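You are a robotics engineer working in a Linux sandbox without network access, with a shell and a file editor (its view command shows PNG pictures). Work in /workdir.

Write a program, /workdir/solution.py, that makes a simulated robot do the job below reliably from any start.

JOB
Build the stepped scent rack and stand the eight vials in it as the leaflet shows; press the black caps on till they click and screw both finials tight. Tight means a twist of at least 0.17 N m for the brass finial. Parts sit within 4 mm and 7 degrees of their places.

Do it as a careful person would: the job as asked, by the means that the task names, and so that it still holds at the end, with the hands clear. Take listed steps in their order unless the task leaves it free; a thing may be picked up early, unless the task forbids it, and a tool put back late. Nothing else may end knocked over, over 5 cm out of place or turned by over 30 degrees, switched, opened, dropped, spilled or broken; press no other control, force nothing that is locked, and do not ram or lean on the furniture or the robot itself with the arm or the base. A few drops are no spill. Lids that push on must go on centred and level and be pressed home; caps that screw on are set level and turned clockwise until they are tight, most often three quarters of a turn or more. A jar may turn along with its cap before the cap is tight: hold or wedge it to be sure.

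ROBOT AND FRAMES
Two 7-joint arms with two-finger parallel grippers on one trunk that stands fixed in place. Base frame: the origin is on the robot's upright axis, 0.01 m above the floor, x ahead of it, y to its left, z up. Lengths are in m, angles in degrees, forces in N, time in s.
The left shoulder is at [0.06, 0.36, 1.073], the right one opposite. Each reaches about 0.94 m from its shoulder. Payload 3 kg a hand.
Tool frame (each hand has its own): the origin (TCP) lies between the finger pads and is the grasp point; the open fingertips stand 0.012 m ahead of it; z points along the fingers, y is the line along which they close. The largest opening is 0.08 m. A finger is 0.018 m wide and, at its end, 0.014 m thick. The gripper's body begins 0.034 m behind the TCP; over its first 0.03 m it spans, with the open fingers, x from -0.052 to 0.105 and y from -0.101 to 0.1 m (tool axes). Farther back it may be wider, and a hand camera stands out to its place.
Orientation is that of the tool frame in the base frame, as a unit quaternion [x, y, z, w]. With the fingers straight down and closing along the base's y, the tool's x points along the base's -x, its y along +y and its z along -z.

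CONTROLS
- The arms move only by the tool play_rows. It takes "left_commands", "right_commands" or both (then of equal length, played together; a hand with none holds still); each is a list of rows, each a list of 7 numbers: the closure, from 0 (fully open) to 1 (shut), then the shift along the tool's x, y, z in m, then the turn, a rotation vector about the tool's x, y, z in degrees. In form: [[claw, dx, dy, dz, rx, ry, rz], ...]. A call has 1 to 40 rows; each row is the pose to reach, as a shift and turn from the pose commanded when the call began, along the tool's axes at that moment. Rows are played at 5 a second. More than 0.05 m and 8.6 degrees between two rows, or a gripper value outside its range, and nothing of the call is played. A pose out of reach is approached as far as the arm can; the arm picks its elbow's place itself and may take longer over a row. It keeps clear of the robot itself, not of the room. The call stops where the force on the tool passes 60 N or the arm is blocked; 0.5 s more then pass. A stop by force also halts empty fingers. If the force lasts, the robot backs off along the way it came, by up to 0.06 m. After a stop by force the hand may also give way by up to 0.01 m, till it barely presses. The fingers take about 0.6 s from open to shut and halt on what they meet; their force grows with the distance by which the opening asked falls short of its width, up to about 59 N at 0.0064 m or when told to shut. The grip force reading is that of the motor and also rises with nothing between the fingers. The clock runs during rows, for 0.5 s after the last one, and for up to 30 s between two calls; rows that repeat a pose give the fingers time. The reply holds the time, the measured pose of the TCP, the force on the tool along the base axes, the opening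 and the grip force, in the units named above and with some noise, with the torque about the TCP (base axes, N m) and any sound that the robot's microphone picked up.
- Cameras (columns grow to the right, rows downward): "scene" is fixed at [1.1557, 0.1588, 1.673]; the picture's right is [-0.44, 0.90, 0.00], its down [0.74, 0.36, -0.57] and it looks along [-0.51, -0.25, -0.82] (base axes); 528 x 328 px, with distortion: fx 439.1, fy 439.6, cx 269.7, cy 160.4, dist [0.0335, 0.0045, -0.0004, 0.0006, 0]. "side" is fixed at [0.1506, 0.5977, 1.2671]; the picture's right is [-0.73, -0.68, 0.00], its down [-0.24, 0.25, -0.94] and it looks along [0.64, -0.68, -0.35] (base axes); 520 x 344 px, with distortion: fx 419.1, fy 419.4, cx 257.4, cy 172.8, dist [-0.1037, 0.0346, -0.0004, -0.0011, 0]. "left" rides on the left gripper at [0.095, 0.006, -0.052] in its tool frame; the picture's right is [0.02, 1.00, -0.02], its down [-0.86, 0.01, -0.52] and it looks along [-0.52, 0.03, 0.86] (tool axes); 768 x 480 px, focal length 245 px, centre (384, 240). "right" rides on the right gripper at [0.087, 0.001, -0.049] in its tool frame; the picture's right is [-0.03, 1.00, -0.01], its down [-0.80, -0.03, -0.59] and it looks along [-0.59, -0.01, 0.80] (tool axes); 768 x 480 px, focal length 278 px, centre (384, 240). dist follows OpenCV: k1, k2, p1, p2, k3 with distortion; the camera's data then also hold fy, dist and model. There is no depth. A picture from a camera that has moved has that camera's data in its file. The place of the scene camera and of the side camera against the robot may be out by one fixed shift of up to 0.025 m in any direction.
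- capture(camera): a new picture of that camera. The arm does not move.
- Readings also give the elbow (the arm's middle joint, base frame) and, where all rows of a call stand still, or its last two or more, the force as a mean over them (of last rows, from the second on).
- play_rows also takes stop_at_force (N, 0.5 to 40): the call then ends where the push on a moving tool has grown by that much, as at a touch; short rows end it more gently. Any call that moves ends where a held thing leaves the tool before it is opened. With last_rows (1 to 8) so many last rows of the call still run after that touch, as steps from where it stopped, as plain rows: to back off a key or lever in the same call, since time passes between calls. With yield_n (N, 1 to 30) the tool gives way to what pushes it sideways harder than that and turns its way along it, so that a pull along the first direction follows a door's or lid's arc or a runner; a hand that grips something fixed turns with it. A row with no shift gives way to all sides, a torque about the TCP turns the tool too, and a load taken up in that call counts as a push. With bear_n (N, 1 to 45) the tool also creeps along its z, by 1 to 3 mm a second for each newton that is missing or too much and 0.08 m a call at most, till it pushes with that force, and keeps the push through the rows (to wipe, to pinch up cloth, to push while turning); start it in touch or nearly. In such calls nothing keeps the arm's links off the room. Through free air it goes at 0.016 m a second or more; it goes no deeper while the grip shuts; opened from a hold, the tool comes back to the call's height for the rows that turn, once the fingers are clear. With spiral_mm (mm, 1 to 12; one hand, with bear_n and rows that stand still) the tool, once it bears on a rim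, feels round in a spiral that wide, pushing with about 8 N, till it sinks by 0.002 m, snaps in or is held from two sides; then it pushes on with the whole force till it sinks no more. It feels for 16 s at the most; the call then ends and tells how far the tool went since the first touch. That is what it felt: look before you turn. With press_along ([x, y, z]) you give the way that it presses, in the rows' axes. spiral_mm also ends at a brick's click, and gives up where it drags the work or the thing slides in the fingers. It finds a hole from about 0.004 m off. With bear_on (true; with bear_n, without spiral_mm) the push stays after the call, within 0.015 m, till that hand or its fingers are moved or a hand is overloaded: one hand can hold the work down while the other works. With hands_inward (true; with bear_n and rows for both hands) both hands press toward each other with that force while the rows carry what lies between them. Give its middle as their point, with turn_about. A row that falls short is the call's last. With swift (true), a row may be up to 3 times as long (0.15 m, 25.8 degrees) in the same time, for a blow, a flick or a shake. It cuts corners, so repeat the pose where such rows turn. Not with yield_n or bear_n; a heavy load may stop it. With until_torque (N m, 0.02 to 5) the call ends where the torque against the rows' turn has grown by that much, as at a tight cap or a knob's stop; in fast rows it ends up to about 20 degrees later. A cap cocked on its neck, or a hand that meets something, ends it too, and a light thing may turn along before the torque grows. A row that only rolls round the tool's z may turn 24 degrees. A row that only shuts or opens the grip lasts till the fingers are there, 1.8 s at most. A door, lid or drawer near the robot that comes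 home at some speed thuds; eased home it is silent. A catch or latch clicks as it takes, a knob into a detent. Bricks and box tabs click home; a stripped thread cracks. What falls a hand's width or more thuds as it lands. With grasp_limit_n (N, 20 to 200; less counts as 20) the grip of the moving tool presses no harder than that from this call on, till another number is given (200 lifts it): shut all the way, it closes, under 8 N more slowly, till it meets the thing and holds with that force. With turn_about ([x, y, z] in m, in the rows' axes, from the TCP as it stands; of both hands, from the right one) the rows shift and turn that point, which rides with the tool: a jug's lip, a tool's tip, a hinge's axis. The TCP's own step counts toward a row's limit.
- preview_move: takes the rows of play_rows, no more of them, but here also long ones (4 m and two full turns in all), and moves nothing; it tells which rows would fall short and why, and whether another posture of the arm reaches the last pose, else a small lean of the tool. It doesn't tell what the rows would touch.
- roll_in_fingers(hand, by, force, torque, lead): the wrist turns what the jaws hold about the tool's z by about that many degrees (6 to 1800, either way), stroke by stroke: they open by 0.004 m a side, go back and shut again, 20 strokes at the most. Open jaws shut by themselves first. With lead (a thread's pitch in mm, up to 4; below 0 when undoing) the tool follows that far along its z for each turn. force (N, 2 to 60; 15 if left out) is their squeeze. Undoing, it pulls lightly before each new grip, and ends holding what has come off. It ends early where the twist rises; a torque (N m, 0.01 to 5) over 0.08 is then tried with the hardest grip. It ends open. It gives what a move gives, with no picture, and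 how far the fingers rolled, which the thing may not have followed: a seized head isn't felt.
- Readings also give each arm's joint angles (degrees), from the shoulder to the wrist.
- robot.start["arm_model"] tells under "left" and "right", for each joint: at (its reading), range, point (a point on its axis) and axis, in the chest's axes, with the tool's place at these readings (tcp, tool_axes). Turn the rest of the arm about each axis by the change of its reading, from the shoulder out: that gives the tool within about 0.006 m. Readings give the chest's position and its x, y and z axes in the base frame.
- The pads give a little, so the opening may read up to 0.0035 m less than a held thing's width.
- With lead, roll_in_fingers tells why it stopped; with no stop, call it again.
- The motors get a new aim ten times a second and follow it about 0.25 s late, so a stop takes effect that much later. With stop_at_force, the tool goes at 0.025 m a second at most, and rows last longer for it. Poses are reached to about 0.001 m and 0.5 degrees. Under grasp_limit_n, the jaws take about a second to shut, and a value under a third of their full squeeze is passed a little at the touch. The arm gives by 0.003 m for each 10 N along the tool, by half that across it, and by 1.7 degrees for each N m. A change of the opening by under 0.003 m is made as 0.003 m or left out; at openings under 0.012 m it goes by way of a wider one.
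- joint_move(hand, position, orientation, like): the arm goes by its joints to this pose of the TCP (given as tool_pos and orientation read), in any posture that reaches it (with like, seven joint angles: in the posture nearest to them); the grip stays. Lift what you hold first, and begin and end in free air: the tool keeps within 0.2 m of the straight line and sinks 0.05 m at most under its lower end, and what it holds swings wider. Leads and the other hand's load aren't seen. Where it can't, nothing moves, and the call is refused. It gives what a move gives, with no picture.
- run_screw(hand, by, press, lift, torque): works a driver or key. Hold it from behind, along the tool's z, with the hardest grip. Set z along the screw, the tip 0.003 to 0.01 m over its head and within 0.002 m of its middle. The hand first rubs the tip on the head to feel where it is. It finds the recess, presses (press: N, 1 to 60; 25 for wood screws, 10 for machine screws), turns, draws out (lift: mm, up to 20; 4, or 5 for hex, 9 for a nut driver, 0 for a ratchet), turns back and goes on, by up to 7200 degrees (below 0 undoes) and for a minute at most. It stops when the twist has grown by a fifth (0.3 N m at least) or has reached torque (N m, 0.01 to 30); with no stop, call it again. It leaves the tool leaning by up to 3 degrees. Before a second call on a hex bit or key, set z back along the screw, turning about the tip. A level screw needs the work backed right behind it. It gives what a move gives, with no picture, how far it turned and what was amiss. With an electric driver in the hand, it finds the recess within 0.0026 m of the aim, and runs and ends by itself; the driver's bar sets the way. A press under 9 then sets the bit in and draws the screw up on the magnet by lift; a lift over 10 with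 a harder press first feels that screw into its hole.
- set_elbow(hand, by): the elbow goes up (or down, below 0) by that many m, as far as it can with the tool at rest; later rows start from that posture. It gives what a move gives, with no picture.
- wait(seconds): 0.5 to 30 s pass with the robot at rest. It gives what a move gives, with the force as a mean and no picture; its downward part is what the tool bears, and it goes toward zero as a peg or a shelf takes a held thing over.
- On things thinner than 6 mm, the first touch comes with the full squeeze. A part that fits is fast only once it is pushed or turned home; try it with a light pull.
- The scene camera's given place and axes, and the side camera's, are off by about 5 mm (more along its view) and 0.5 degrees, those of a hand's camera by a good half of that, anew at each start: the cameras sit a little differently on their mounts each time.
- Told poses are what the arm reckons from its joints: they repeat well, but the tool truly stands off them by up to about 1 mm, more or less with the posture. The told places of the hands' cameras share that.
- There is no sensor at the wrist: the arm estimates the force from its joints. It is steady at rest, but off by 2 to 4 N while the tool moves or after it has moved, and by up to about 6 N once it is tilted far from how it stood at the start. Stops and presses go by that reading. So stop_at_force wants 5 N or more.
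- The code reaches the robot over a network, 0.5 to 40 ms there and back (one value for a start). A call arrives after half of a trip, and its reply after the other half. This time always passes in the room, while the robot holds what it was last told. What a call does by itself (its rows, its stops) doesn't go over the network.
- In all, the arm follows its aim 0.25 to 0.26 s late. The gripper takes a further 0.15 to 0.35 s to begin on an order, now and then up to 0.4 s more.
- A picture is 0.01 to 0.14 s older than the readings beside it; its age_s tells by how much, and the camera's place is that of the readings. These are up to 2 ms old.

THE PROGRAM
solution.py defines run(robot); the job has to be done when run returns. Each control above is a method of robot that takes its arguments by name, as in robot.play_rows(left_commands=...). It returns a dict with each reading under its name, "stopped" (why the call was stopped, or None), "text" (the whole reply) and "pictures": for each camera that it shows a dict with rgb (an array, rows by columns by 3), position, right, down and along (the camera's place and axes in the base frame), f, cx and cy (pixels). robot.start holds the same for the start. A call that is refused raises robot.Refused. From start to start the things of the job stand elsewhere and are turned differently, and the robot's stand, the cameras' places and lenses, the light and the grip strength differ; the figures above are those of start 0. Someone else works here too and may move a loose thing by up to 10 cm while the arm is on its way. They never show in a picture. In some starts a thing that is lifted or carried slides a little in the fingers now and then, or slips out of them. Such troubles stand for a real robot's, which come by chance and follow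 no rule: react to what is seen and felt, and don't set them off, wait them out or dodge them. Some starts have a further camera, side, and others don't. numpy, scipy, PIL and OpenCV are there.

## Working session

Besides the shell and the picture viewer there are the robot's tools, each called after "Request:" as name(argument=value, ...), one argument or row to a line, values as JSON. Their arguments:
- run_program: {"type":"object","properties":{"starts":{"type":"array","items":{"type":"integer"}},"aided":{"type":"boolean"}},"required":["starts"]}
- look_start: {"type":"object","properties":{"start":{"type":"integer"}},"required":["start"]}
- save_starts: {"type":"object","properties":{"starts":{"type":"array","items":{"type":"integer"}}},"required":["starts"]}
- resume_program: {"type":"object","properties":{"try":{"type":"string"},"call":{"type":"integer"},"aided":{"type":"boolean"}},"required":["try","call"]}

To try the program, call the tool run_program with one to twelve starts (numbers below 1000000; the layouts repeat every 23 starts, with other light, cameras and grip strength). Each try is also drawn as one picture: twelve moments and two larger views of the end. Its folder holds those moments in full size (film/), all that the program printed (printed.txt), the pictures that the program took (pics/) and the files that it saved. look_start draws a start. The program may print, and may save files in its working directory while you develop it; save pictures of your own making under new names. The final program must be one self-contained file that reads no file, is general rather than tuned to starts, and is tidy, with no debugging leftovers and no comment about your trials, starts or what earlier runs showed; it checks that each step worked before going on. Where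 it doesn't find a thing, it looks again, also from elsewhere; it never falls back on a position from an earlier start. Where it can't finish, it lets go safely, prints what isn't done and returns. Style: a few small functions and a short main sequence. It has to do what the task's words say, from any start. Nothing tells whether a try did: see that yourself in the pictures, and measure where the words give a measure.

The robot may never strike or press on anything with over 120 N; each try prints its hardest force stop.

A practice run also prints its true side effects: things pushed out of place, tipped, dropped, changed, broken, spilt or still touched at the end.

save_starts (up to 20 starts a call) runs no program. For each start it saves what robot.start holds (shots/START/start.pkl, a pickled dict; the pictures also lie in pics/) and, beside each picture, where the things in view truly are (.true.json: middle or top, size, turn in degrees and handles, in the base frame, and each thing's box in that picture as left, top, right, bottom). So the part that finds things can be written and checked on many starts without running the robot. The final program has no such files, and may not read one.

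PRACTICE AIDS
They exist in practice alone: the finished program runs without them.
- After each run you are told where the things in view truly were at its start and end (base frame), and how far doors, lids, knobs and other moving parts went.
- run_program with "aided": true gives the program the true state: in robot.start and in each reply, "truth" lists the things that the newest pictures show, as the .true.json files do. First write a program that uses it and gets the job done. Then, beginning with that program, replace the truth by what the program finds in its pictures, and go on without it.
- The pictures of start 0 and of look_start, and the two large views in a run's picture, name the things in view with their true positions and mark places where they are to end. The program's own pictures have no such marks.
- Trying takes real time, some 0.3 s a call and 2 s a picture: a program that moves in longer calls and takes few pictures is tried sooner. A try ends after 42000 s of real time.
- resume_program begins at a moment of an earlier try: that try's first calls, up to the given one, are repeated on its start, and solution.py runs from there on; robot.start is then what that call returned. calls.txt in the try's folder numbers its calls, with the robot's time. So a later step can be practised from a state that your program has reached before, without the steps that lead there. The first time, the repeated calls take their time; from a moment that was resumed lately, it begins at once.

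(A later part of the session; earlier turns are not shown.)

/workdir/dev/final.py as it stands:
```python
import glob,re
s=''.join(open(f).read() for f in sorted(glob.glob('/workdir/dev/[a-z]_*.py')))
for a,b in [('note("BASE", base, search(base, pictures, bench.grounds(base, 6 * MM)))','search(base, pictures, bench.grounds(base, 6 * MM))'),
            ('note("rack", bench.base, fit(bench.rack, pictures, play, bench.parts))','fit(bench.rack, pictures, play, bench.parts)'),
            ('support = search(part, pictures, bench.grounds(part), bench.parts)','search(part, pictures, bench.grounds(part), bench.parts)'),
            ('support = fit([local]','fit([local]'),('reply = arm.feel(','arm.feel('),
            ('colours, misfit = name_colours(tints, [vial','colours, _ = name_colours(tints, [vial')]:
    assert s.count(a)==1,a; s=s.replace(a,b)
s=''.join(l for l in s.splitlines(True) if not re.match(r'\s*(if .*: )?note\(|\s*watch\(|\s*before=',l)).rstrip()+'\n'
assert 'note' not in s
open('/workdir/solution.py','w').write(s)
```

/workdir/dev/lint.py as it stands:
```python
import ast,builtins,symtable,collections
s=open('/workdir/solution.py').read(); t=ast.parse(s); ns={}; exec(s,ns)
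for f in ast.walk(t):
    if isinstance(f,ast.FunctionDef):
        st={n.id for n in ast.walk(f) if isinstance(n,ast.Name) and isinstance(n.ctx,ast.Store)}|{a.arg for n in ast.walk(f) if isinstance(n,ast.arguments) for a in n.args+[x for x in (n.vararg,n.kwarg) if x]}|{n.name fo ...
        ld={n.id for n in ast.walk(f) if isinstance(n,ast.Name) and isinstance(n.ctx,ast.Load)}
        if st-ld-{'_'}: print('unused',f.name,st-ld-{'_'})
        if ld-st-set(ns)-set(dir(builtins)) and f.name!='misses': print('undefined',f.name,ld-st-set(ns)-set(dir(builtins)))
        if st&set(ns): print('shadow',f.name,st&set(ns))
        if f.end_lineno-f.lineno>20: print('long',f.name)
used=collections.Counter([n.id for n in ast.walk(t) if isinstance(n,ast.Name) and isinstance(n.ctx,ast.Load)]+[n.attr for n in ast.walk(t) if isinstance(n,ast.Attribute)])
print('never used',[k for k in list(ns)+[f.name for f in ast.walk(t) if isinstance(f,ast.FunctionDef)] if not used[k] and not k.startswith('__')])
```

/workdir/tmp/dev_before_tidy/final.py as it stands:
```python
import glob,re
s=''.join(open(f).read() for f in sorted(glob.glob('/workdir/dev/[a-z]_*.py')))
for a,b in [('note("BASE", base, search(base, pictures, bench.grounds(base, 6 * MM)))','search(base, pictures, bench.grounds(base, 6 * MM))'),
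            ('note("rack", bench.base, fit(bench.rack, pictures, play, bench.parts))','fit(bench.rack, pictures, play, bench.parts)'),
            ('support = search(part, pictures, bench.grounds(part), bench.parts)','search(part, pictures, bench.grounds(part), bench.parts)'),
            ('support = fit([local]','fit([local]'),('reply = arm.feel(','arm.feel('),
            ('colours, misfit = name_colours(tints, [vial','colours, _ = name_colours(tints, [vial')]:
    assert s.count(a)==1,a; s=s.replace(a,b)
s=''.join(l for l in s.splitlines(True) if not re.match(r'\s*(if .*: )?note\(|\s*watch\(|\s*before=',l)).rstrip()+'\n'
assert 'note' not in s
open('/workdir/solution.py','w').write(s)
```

```bash
cd /workdir; python dev/final.py && python dev/lint.py; awk 'length>120' solution.py; wc solution.py; cat solution.py | sed -n 1,420p
```

```text
undefined persist {'trouble'}
undefined run {'trouble'}
shadow __init__ {'mount'}
undefined odds {'rails', 'pictures'}
undefined play {'refusal'}
never used ['run', 'run']
 1429  8981 69712 solution.py
"""Builds the stepped scent rack and stands the vials in it as the leaflet shows.

The hand cameras find each part by colour and place it by fitting its outline.
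Grasps are chosen for reach and clearance, and each step is checked before the next.
"""
import collections
import contextlib
import copy
import functools
import itertools
import math
import operator
import re

import cv2
import numpy as np
from scipy.optimize import least_squares, linear_sum_assignment
from scipy.spatial.transform import Rotation

MM = 0.001
X, Y, Z = np.eye(3)
NOWHERE = np.eye(4)  # the pose of a part that has yet to be found
first_of = operator.itemgetter(0)


class Trouble(Exception):
    """A step did not work."""


# ---------------------------------------------------------------- poses (4 x 4)

def rigid(axes=np.eye(3), place=(0, 0, 0)):
    result = np.eye(4)
    result[:3, :3], result[:3, 3] = axes, place
    return result


def pose_at(place=(0, 0, 0), yaw=0.0, pitch=0.0, roll=0.0):
    (a, b, c), (d, e, f) = (trig(np.radians([yaw, pitch, roll])) for trig in (np.cos, np.sin))
    return rigid([[a * b, a * e * f - d * c, a * e * c + d * f],
                  [d * b, d * e * f + a * c, d * e * c - a * f],
                  [-e, b * f, b * c]], place)


def tool_at(place, yaw=0.0, lean=0.0):
    """Fingers down, the camera facing along yaw; a positive lean points the fingers that way."""
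    return pose_at(place, yaw, 180 - lean)


def inverse(pose):
    return rigid(pose[:3, :3].T, -pose[:3, 3] @ pose[:3, :3])


def apply(pose, points):
    return np.asarray(points) @ pose[:3, :3].T + pose[:3, 3]


def shifted(pose, by):
    return rigid(pose[:3, :3], pose[:3, 3] + by)


def twist(step):
    return rigid(Rotation.from_rotvec(step[3:6]).as_matrix(), step[:3])


def turn_of(pose):
    return Rotation.from_matrix(pose[:3, :3]).as_rotvec(degrees=True)


def near(first, second, distance, angle):
    step = inverse(first) @ second
    return length(step[:3, 3]) < distance and length(turn_of(step)) < angle


def yaw_of(pose):
    return math.degrees(math.atan2(-pose[0, 1], pose[1, 1]))


def tilt_of(pose):
    return math.degrees(math.acos(np.clip(pose[2, 2], -1, 1)))


def wrapped(angle):
    return (angle + 180) % 360 - 180


def length(vectors):
    return np.linalg.norm(vectors, axis=-1)


def unit(vectors):
    return vectors / (length(vectors)[..., None] + 1e-12)


def grid(*axes):
    return np.stack(np.meshgrid(*axes, indexing="ij"), -1)


def plane(xs, ys, height=0.0):
    return grid(xs, ys, [height])[:, :, 0]


# ---------------------------------------------------------------- shapes (given in mm)

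class Shape:
    """A solid of blocks and turned pieces, with the edges that a camera sees of it."""

    def __init__(self, scale=1.0, spacing=4.0):
        self.scale, self.size, self.spacing = scale, scale * MM, spacing
        self.boxes, self.round = np.zeros((0, 2, 3)), np.zeros(0, bool)
        self.creases = np.zeros((0, 4, 3))  # point, tangent and the normals of both faces
        self.flanks = np.zeros((0, 6))  # point on the axis, radius and the profile's slope

    def solid(self, low, high, is_round=False):
        self.boxes = np.concatenate([self.boxes, np.sort([[low, high]], 1) * self.size])
        self.round = np.append(self.round, is_round)
        return self

    def crease(self, points, tangent, first, second):
        rows = np.stack(np.broadcast_arrays(points * self.size, tangent, first, second), 1)
        self.creases = np.concatenate([self.creases, rows])
        return self

    def line(self, start, end, first=Z, second=Z):
        along = np.subtract(end, start)
        count = max(6, round(length(along) / self.spacing))
        return self.crease(start + np.outer((np.arange(count) + 0.5) / count, along), unit(along), first, second)

    def frame(self, x, y, centre):
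        corners = np.array([(-x, -y, 0), (x, -y, 0), (x, y, 0), (-x, y, 0)]) + centre
        for start, end in zip(corners, np.roll(corners, 1, 0)):
            self.line(start, end)
        return self

    def ring(self, centre, radius, first=(0, 1), second=(0, 1)):
        angles = np.linspace(0, 2 * np.pi, int(10 + 2 * radius), endpoint=False)
        out = np.outer(np.cos(angles), X) + np.outer(np.sin(angles), Y)
        return self.crease(centre + radius * out, np.cross(Z, out), *(r * out + z * Z for r, z in (first, second)))

    def block(self, low, high):
        ends, axes = np.array([low, high], float), np.eye(3)
        for along, i, j in itertools.product(range(3), (0, 1), (0, 1)):
            a, b = (along + 1) % 3, (along + 2) % 3
            corner = ends[i, a] * axes[a] + ends[j, b] * axes[b]
            self.line(*(corner + np.outer(ends[:, along], axes[along])), (2 * i - 1) * axes[a], (2 * j - 1) * axes[b])
        self.solid(low, high)
        seams = (self.distances(self.creases[:, 0]) < 1e-5).sum(1) > 1
        self.creases = self.creases[~seams]
        return self

    def turned(self, profile, rims=(), x=0.0):
        """A piece turned about z from (radius, height) corners; rims names the sharp ones."""
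        profile = np.array(profile, float)
        slopes = unit(np.diff(profile, axis=0))
        for start, end, slope in zip(profile, profile[1:], slopes):
            count = max(1, round(length(end - start) / 2))
            for radius, z in start + np.outer((np.arange(count) + 0.5) / count, end - start):
                self.flanks = np.vstack([self.flanks, [*np.array([x, 0, z, radius]) * self.size, *slope]])
            radius = (start[0] + end[0]) / 2
            if end[1] > start[1]:
                self.solid((x - radius, -radius, start[1]), (x + radius, radius, end[1]), True)
        normals = [(0, -1), *((dz, -dr) for dr, dz in slopes), (0, 1)]
        for i in rims:
            self.ring((x, 0, profile[i, 1]), profile[i, 0], normals[i], normals[i + 1])
        return self

    def bounds(self):
        return np.array([self.boxes[:, 0].min(0), self.boxes[:, 1].max(0)])

    def distances(self, points):
        """Signed distance from each point to each solid."""
        half = (self.boxes[:, 1] - self.boxes[:, 0]) / 2
        offset = abs(points[:, None] - self.boxes.mean(1))
        offset[:, self.round, 0] = length(offset[:, self.round, :2])
        offset[:, self.round, 1] = 0
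        return length(np.maximum(offset - half, 0)) + np.minimum((offset - half).max(2), 0)

    def skin(self):
        """Points spread over the surface."""
        points = []
        for (low, high), is_round in zip(self.boxes, self.round):
            step = 3 * MM + min(high - low) / 10
            cube = grid(*(np.linspace(-1, 1, 2 + int(span / step)) for span in high - low)).reshape(-1, 3)
            cube = cube[abs(cube).max(1) == 1]
            if is_round:
                cube[:, :2] = unit(cube[:, :2]) * abs(cube[:, :2]).max(1, keepdims=True)
            points.append((low + high + cube * (high - low)) / 2)
        return np.concatenate(points)

    def hides(self, points, eye, margin):
        """Which points have a solid, grown by the margin, between them and the eye."""
        half = np.maximum((self.boxes[:, 1] - self.boxes[:, 0]) / 2 + margin, 0)
        ray, offset = (eye - points + 1e-12)[:, None], self.boxes.mean(1) - points[:, None]
        middle, spread, flat = offset / ray, half / abs(ray), length(ray[..., :2])
        closest = (offset * ray)[..., :2].sum(2) / flat ** 2
        chord = np.sqrt(np.maximum(half[:, 0] ** 2 - length(offset[..., :2]) ** 2 + (closest * flat) ** 2, 0)) / flat
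        middle[:, self.round, :2], spread[:, self.round, :2] = closest[:, self.round, None], chord[:, self.round, None]
        return (np.maximum((middle - spread).max(2), 0) < np.minimum((middle + spread).min(2), 0.7)).any(1)

    def outline(self, eye):
        """Points and tangents of the edges seen from the eye."""
        facing = np.einsum("nkj,nj->nk", self.creases[:, 2:], eye - self.creases[:, 0]).max(1) > 0
        points, tangents = [self.creases[facing, 0]], [self.creases[facing, 1]]
        view, (radius, dr, dz) = eye - self.flanks[:, :3], self.flanks[:, 3:].T
        cosine = (radius * dz + view[:, 2] * dr) / (length(view[:, :2]) * dz + 1e-12)
        seen = abs(cosine) < 0.9
        for sign in (-1, 1):
            angle = np.arctan2(view[:, 1], view[:, 0]) + sign * np.arccos(np.clip(cosine, -1, 1))
            out = np.outer(np.cos(angle), X) + np.outer(np.sin(angle), Y)
            points.append((self.flanks[:, :3] + radius[:, None] * out)[seen])
            tangents.append((dr[:, None] * out + np.outer(dz, Z))[seen])
        points, tangents = np.concatenate(points), np.concatenate(tangents)
        clear = ~self.hides(points, eye, -0.3 * MM)
        return points[clear], tangents[clear]


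SPAN = 90.0  # from the middle of the rack to a side
BASE_TOP, SLOT_FLOOR = 18.0, 6.0
STEPS = ((-40.0, 27.5), (0.0, 55.7), (40.0, 84.0))  # place of the pin and height of the step, front to back
PIN = 23.3
RAIL_TOP, WELL_FLOOR = 14.0, 4.0
WELLS = {"three well rail": (-48.0, 0.0, 48.0), "two well rail": (-28.0, 28.0)}
RAILS = ("three well rail", "three well rail", "two well rail")


def base_shape(scale):
    shape = Shape(scale).block((-71.7, -109.8, 1.4), (71.7, 109.8, BASE_TOP))
    shape.creases = shape.creases[shape.creases[:, 0, 0] < 71 * shape.size]  # the back edge merges with the leaflet's
    for y in (-SPAN, SPAN):
        shape.frame(61, 5.9, (0, y, BASE_TOP))
    return shape


def side_shape(scale):
    shape = Shape(scale)
    for x, top in STEPS:
        shape.block((max(x - 20, -59.7), -4.9, 0), (min(x + 20, 59.7), 4.9, top))
    for x, top in STEPS:
        shape.turned([(2.9, top), (2.9, top + PIN - 1.6), (1.9, top + PIN)], (0, 2), x)
    return shape


def rail_shape(scale, wells):
    shape = Shape(scale).block((-18.5, -105, 0), (18.5, 105, RAIL_TOP))
    for y, radius in [(-SPAN, 3.5), (SPAN, 3.5), *((y, 12.6) for y in wells)]:
        shape.ring((0, y, RAIL_TOP), radius)
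    return shape


def mat_shape(scale):
    """The table and the mat with its battens, from where the base lies at first."""
    shape = Shape(scale).solid((-400, -900, -40), (600, 900, -8.4)).solid((-155, -369.5, -40), (78.5, 369.5, 0))
    shape.frame(116.75, 369.5, (-38.25, 0, 0))
    for y in (-316, -186):
        shape.solid((-142, y - 4.5, -9), (67, y + 4.5, 7))
    for y in (151.5, 168.5, 203.5, 220.5):
        shape.solid((-42, y - 2.5, -9), (42, y + 2.5, 12))
    return shape.solid((90, -900, -9), (600, -260, 85)).solid((160, 160, -9), (600, 900, 90))  # room for other things


def leaflet_shape(scale):
    """The leaflet, from the middle of its drawing of the rack from above."""
    shape = Shape(scale).solid((-110, -220, -200), (620, 710, 0)).frame(71.7, 109.8, (0, 0, 0))
    for (x, _), kind in zip(STEPS, RAILS):
        for y in WELLS[kind]:
            shape.ring((x, y, 0), 12.6)
    return shape


def shape_of(kind, scale):
    if kind in WELLS:
        return rail_shape(scale, WELLS[kind])
    if kind == "cap":
        return Shape(scale).turned([(7.9, 0), (7.9, 12), (5, 14.4), (2, 15)], (0, 1))
    if kind == "finial":
        profile = [(7, 0), (7, 3.2), (12.5, 3.2), (12.5, 13.2), (6.7, 13.2), (7.3, 17), (6.1, 20), (1, 26.4)]
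        return Shape(scale).turned(profile, (0, 2, 3)).ring((0, 0, 0), 2.9, (0, -1), (0, -1))
    if kind == "vial":
        return Shape(scale).turned([(11.9, 1.3), (11.9, 33), (10.3, 36), (8.2, 39), (6, 39.6), (6, 51.8)], (0, 5))
    return {"base": base_shape, "side": side_shape, "mat": mat_shape, "leaflet": leaflet_shape}[kind](scale)


@functools.lru_cache(None)
def hand_shape(opening):
    """The gripper in its tool frame; its edges are those of the fingers that its camera sees."""
    shape, gap = Shape(spacing=1.0), opening / MM / 2
    for s in (-1, 1):
        for x, inner, outer, back, end in ((9, 0, 14, -6, 12), (10.5, 4, 19, -12, -6),
                                           (10.5, 4, 23, -18, -12), (10.5, 0, 26.5, -34, -18)):
            shape.solid((-x, s * (gap + inner), back), (x, s * (gap + outer), end))
        for (y0, z0), (y1, z1) in (((8.8, -5), (8.8, 8)), ((8, 9), (0, 9)), ((14, -5), (14, 8)),
                                   ((16, -7), (25.4, -21))):
            shape.line((9, s * (gap + y0), z0), (9, s * (gap + y1), z1), X, X)
    shape.solid((-22, -102, -60), (22, 102, -34)).solid((-32, -104, -126), (32, 104, -60))
    shape.solid((-53, -20, -100), (-30, 20, -54)).solid((-48, -48, -250), (48, 48, -100), True)
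    return shape.solid((72, -22, -90), (116, 22, -46)).solid((30, -12, -105), (72, 12, -68))


# ---------------------------------------------------------------- pictures

class Eye:
    """What is known of a hand's camera: its mount, the error of the mount, and how it shows the grey mat."""

    def __init__(self, mount):
        self.mount, self.error, self.grey = mount, np.eye(4), np.log([110.0, 103.0, 100.0])


def told_pose(shot):
    left, _, right = np.linalg.svd(np.stack([shot["right"], shot["down"], shot["along"]], 1))
    return rigid(left @ right, shot["position"])


class Picture:
    def __init__(self, shot, eye, opening):
        self.rgb, self.eye, self.hand = np.asarray(shot["rgb"], np.uint8), eye, hand_shape(opening)
        self.smooth = cv2.GaussianBlur(self.rgb.astype(np.float32), (0, 0), 0.6)
        self.focal, self.centre = shot["f"], np.array([shot["cx"], shot["cy"]]) - 0.5
        self.told = told_pose(shot)
        self.tool, self.load = self.told @ inverse(eye.mount), None

    @property
    def pose(self):
        return self.told @ self.eye.error

    def project(self, points):
        seen = apply(inverse(self.pose), points)
        return self.centre + self.focal * seen[..., :2] / np.maximum(seen[..., 2:], 1e-4)

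    def rays(self, pixels):
        return unit(np.insert((pixels - self.centre) / self.focal, 2, 1, -1)) @ self.pose[:3, :3].T

    def flow(self):
        """The edges' strength and doubled direction at each pixel."""
        u, v = (cv2.Sobel(self.smooth, -1, *order) / 4 for order in ((1, 0), (0, 1)))
        scale = (u * u + v * v).sum(2) + (0.08 * (length(self.smooth) + 50)) ** 2
        return cv2.GaussianBlur(np.dstack([(u * u - v * v).sum(2), (2 * u * v).sum(2)]) / scale[..., None], (0, 0), 1.3)

    def sample(self, pixels, image=None):
        image, pixels = self.smooth if image is None else image, np.clip(pixels, -9, 9999).astype(np.float32)
        return cv2.remap(image, pixels, None, cv2.INTER_LINEAR, borderMode=cv2.BORDER_REPLICATE)

    def tint(self, points):
        """Brightness, red over green and green over blue, as logarithms against the mat."""
        light = np.log(self.sample(self.project(points)) + 12) - self.eye.grey
        return light @ np.array([[0.4, 1, 0], [0.4, -1, 1], [0.2, 0, -1]])

    def frames(self, points):
        return (abs(self.project(points) - self.centre) < self.centre - 3).all(-1)

    def shows(self, points, others=()):
        """Which points are in the frame and hidden neither by the hand nor by the other parts."""
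        clear, eye = self.frames(points), self.pose[:3, 3]
        solids = [(part.shape, part.pose) for part in (*others, self.load) if part]
        for shape, pose in [(self.hand, self.tool), *solids]:
            back = inverse(pose)
            local, local_eye = apply(back, points), apply(back, eye)
            low, high = shape.bounds
            aside = length(np.cross(unit(local - local_eye), (low + high) / 2 - local_eye))
            close = clear & (aside < length(high - low) / 2 + MM)
            clear[close] = ~shape.hides(local[close], local_eye, 0.7 * MM)
        return clear

    def edges(self, pixels, normals, span):
        """Offsets and strengths (0 to 1) of the strongest edges within span pixels along each normal."""
        steps = np.arange(-span - 1, span + 1.1, 0.5)
        line = pixels[:, None] + steps[:, None] * normals[:, None]
        colour = sum(self.sample(line + k * normals[:, None, ::-1] * (1, -1)) for k in (-1.2, 0, 1.2)) / 3
        slope = length(colour[:, 2:] - colour[:, :-2])
        before, here, after = slope[:, :-2], slope[:, 1:-1], slope[:, 2:]
        contrast = here / (length(colour[:, 2:-2]) + 50) * ((here >= before) & (here > after))
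        offsets = steps[2:-2] + np.clip(0.25 * (after - before) / (2 * here - before - after + 1e-6), -0.5, 0.5)
        best = np.argsort(-contrast, 1)[:, :5]
        contrast = np.take_along_axis(contrast, best, 1)
        return np.take_along_axis(offsets, best, 1), contrast ** 2 / (contrast ** 2 + 0.045 ** 2)


def edge_evidence(picture, points, tangents, pivot, play, widest):
    """The edges near an outline, and how far its points move in the picture for each unit of play."""
    pixels = picture.project(points)
    normals = unit(picture.project(points + 1e-4 * tangents) - pixels)[:, ::-1] * (1, -1)
    lever, axes = points - pivot[:3, 3], pivot[:3, :3].T
    moves = [*axes, *(np.cross(axis, lever) for axis in axes), lever]
    rates = np.stack([((picture.project(points + 1e-5 * m) - pixels) * normals).sum(1) / 1e-5 for m in moves], 1) * play
    span = round(min(widest, 3 + 2.2 * np.percentile(length(rates), 80)))
    return (rates, *picture.edges(pixels, normals, span))


def best_step(evidence, starts):
    """The step, in units of play, that lays the outline on the edges, and the share of it that finds an edge."""
    rates, offsets, strengths = (np.concatenate(column).astype(np.float32) for column in zip(*evidence))
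    steps = np.random.default_rng(0).normal(size=(starts, 7)).astype(np.float32) * (np.arange(starts) > 0)[:, None]
    coarsest = max(1.5, 0.35 * np.median(length(rates))) if starts > 1 else 1.3
    for blur in np.geomspace(coarsest, 0.8, 9).tolist():
        miss = offsets - (steps @ rates.T)[..., None]
        match = strengths * np.exp(-0.5 * (miss / blur) ** 2)
        share = match / (match.sum(2, keepdims=True) + 0.25) * min(1.0, 150 / len(rates)) / blur ** 2
        stiffness = (rates.T * share.sum(2)[:, None]) @ rates + np.eye(7, dtype=np.float32)
        steps = steps + np.linalg.solve(stiffness, ((share * miss).sum(2) @ rates - steps)[..., None])[..., 0]
    support = match.max(2).mean(1)
    best = np.argmax(support - 0.004 * (steps ** 2).sum(1))
    return steps[best].astype(float), float(support[best])


def play_of(shift, turn=0.0, growth=0.0):
    """How far a fit may shift (mm), turn (degrees) and grow a part."""
    return np.r_[np.ones(3) * shift * MM, np.ones(3) * np.radians(turn), growth]


def fit(parts, pictures, play, others=(), around=None, radius=1.0):
    """Moves the parts as one till their outline lies on the pictures' edges; returns the share of it that does."""
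    for starts, widest in ((40, 40), (1, 4)):
        pivot, evidence = pose_at(parts[0].middle if around is None else around, yaw_of(parts[0].pose)), []
        for picture in pictures:
            points, tangents = np.concatenate([part.outline(picture, others) for part in parts], 1)
            used = np.flatnonzero(length(points - pivot[:3, 3]) < radius)
            used = used[::1 + (starts > 1) * (len(used) * len(pictures) // 600)]
            if len(used) > 11:
```

```bash
cd /workdir; cp solution.py tmp/final_v2.py; sed -n 420,1429p solution.py | grep -n "" | sed -n 1,110p | cut -d: -f2-
```

```text
            if len(used) > 11:
                evidence.append(edge_evidence(picture, points[used], tangents[used], pivot, play, widest))
        if not evidence:
            return 0.0
        step, support = best_step(evidence, starts)
        for part in parts:
            part.pose = pivot @ twist(step * play) @ inverse(pivot) @ part.pose
            if play[6]:
                part.shape = shape_of(part.kind, part.shape.scale * (1 + step[6] * play[6]))
    return support


def shared_features(pictures):
    """For pairs of pictures, the pixels at which both show the same spots."""
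    sift, pairs = cv2.SIFT_create(1200), []
    found = [(p, *sift.detectAndCompute(cv2.cvtColor(p.rgb, cv2.COLOR_RGB2GRAY), None)) for p in pictures]
    for (first, spots, looks), (second, other_spots, other_looks) in itertools.combinations(found, 2):
        matches = [a for a, b in cv2.BFMatcher().knnMatch(looks, other_looks, k=2) if a.distance < 0.75 * b.distance]
        here = np.reshape([spots[m.queryIdx].pt for m in matches], (-1, 2)) - 0.25
        there = np.reshape([other_spots[m.trainIdx].pt for m in matches], (-1, 2)) - 0.25
        sound = (abs(ray_miss(first, here, second, there)) < 8) & (length(here - there) > 4)
        pairs.append((first, here[sound], second, there[sound]))
    return pairs


def ray_miss(first, here, second, there):
    """By how many pixels the rays through matching pixels fail to meet."""
    baseline, a, b = second.pose[:3, 3] - first.pose[:3, 3], first.rays(here), second.rays(there)
    across = np.cross(baseline, a)
    return first.focal * (across * b).sum(1) / (np.hypot(length(across), length(np.cross(baseline, b))) + 1e-9)


def calibrate(eye, pictures):
    """Finds the camera's true mount: its place from the fingers it sees, its aim from the room."""
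    pairs, play, results = shared_features(pictures), play_of(4.0), []
    for depth in (0, -6 * MM, 6 * MM):
        eye.error = pose_at(depth * Z)
        for starts in (80, 80, 1, 1):
            evidence = [edge_evidence(p, apply(p.tool, p.hand.creases[:, 0]), p.hand.creases[:, 1] @ p.tool[:3, :3].T,
                                      p.tool, play, max(4, starts // 2)) for p in pictures]
            step, support = best_step(evidence, starts)
            placed = inverse(twist(step * play)) @ eye.mount @ eye.error

            def misses(turn):
                eye.error = inverse(eye.mount) @ twist(np.r_[0, 0, 0, turn]) @ placed
                return np.concatenate([turn * 100, *(ray_miss(*pair) for pair in pairs)])
            left = misses(least_squares(misses, np.zeros(3), loss="cauchy", f_scale=0.6, x_scale=0.005).x)
        results.append((support - 0.3 * np.median(abs(left)), eye.error))
    eye.error = max(results, key=first_of)[1]


class Part:
    def __init__(self, kind, colour, pose, scale):
        self.kind, self.colour, self.pose, self.shape = kind, colour, pose, shape_of(kind, scale)

    @property
    def name(self):
        return f"{self.colour} {self.kind}"

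    @property
    def middle(self):
        return apply(self.pose, self.shape.bounds.mean(0))

    def at(self, x=0.0, y=0.0, z=0.0):
        """The pose of a spot of the part, given in the mm of its shape."""
        return self.pose @ pose_at(np.array([x, y, z]) * self.shape.size)

    def moved(self, pose):
        other = copy.copy(self)
        other.pose = pose
        return other

    def outline(self, picture, others):
        """Points and tangents of the edges that a picture shows of the part."""
        points, tangents = self.shape.outline(apply(inverse(self.pose), picture.pose[:3, 3]))
        points = apply(self.pose, points)
        seen = picture.shows(points, [other for other in others if other is not self])
        return points[seen], tangents[seen] @ self.pose[:3, :3].T

    def gaps(self, points, most=0.03):
        """Signed distance from the part to each point, as far as it matters."""
        local, (low, high) = apply(inverse(self.pose), points), self.shape.bounds
        close = ((local > low - most) & (local < high + most)).all(-1)
        gaps = np.full(close.shape, most)
        gaps[close] = self.shape.distances(local[close]).min(1, initial=most)
        return gaps

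    def gap(self, columns, box, most):
        """The least distance from the part to points that lie in a box, as far as it matters."""
        reach, middle = abs(self.pose[:3, :3]) @ (self.shape.bounds[1] - self.shape.bounds[0]) / 2, self.middle
        if (middle + reach < box[0]).any() or (middle - reach > box[1]).any():
            return most
        local = self.pose[:3, :3].T @ (columns - self.pose[:3, 3:])
        lows, highs = self.shape.boxes.transpose(1, 0, 2)[..., None]
        close = ((local > lows - most) & (local < highs + most)).all(1).any(0)
        return min(most, self.shape.distances(local.T[close]).min()) if close.any() else most


# ---------------------------------------------------------------- finding things

VIAL_TINTS = {"red": (-0.48, 1.24, 0.08), "orange": (-0.16, 0.7, 0.83), "yellow": (0.17, 0.14, 1.36),
              "green": (-0.37, -0.7, 0.85), "teal": (-0.23, -0.96, 0.1), "blue": (-0.45, -0.24, -0.83),
              "purple": (-0.43, 0.62, -0.75), "pink": (0.29, 0.46, -0.15)}
TINTS = {**VIAL_TINTS, "walnut": (-0.2, 0.39, 0.32), "oak": (-0.4, 0.28, 0.53), "maple": (0.5, 0.08, 0.41),
         "black": (-0.8, 0.03, 0.09), "brass": (0, 0.28, 0.95), "grey": (0, 0, 0), "table": (0.43, 0.22, 0.35)}
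ROUND = ("cap", "finial", "vial")
SURE = 0.62  # share of an outline that lies on edges when a part is well seen


def resemblance(tints, colour):
```

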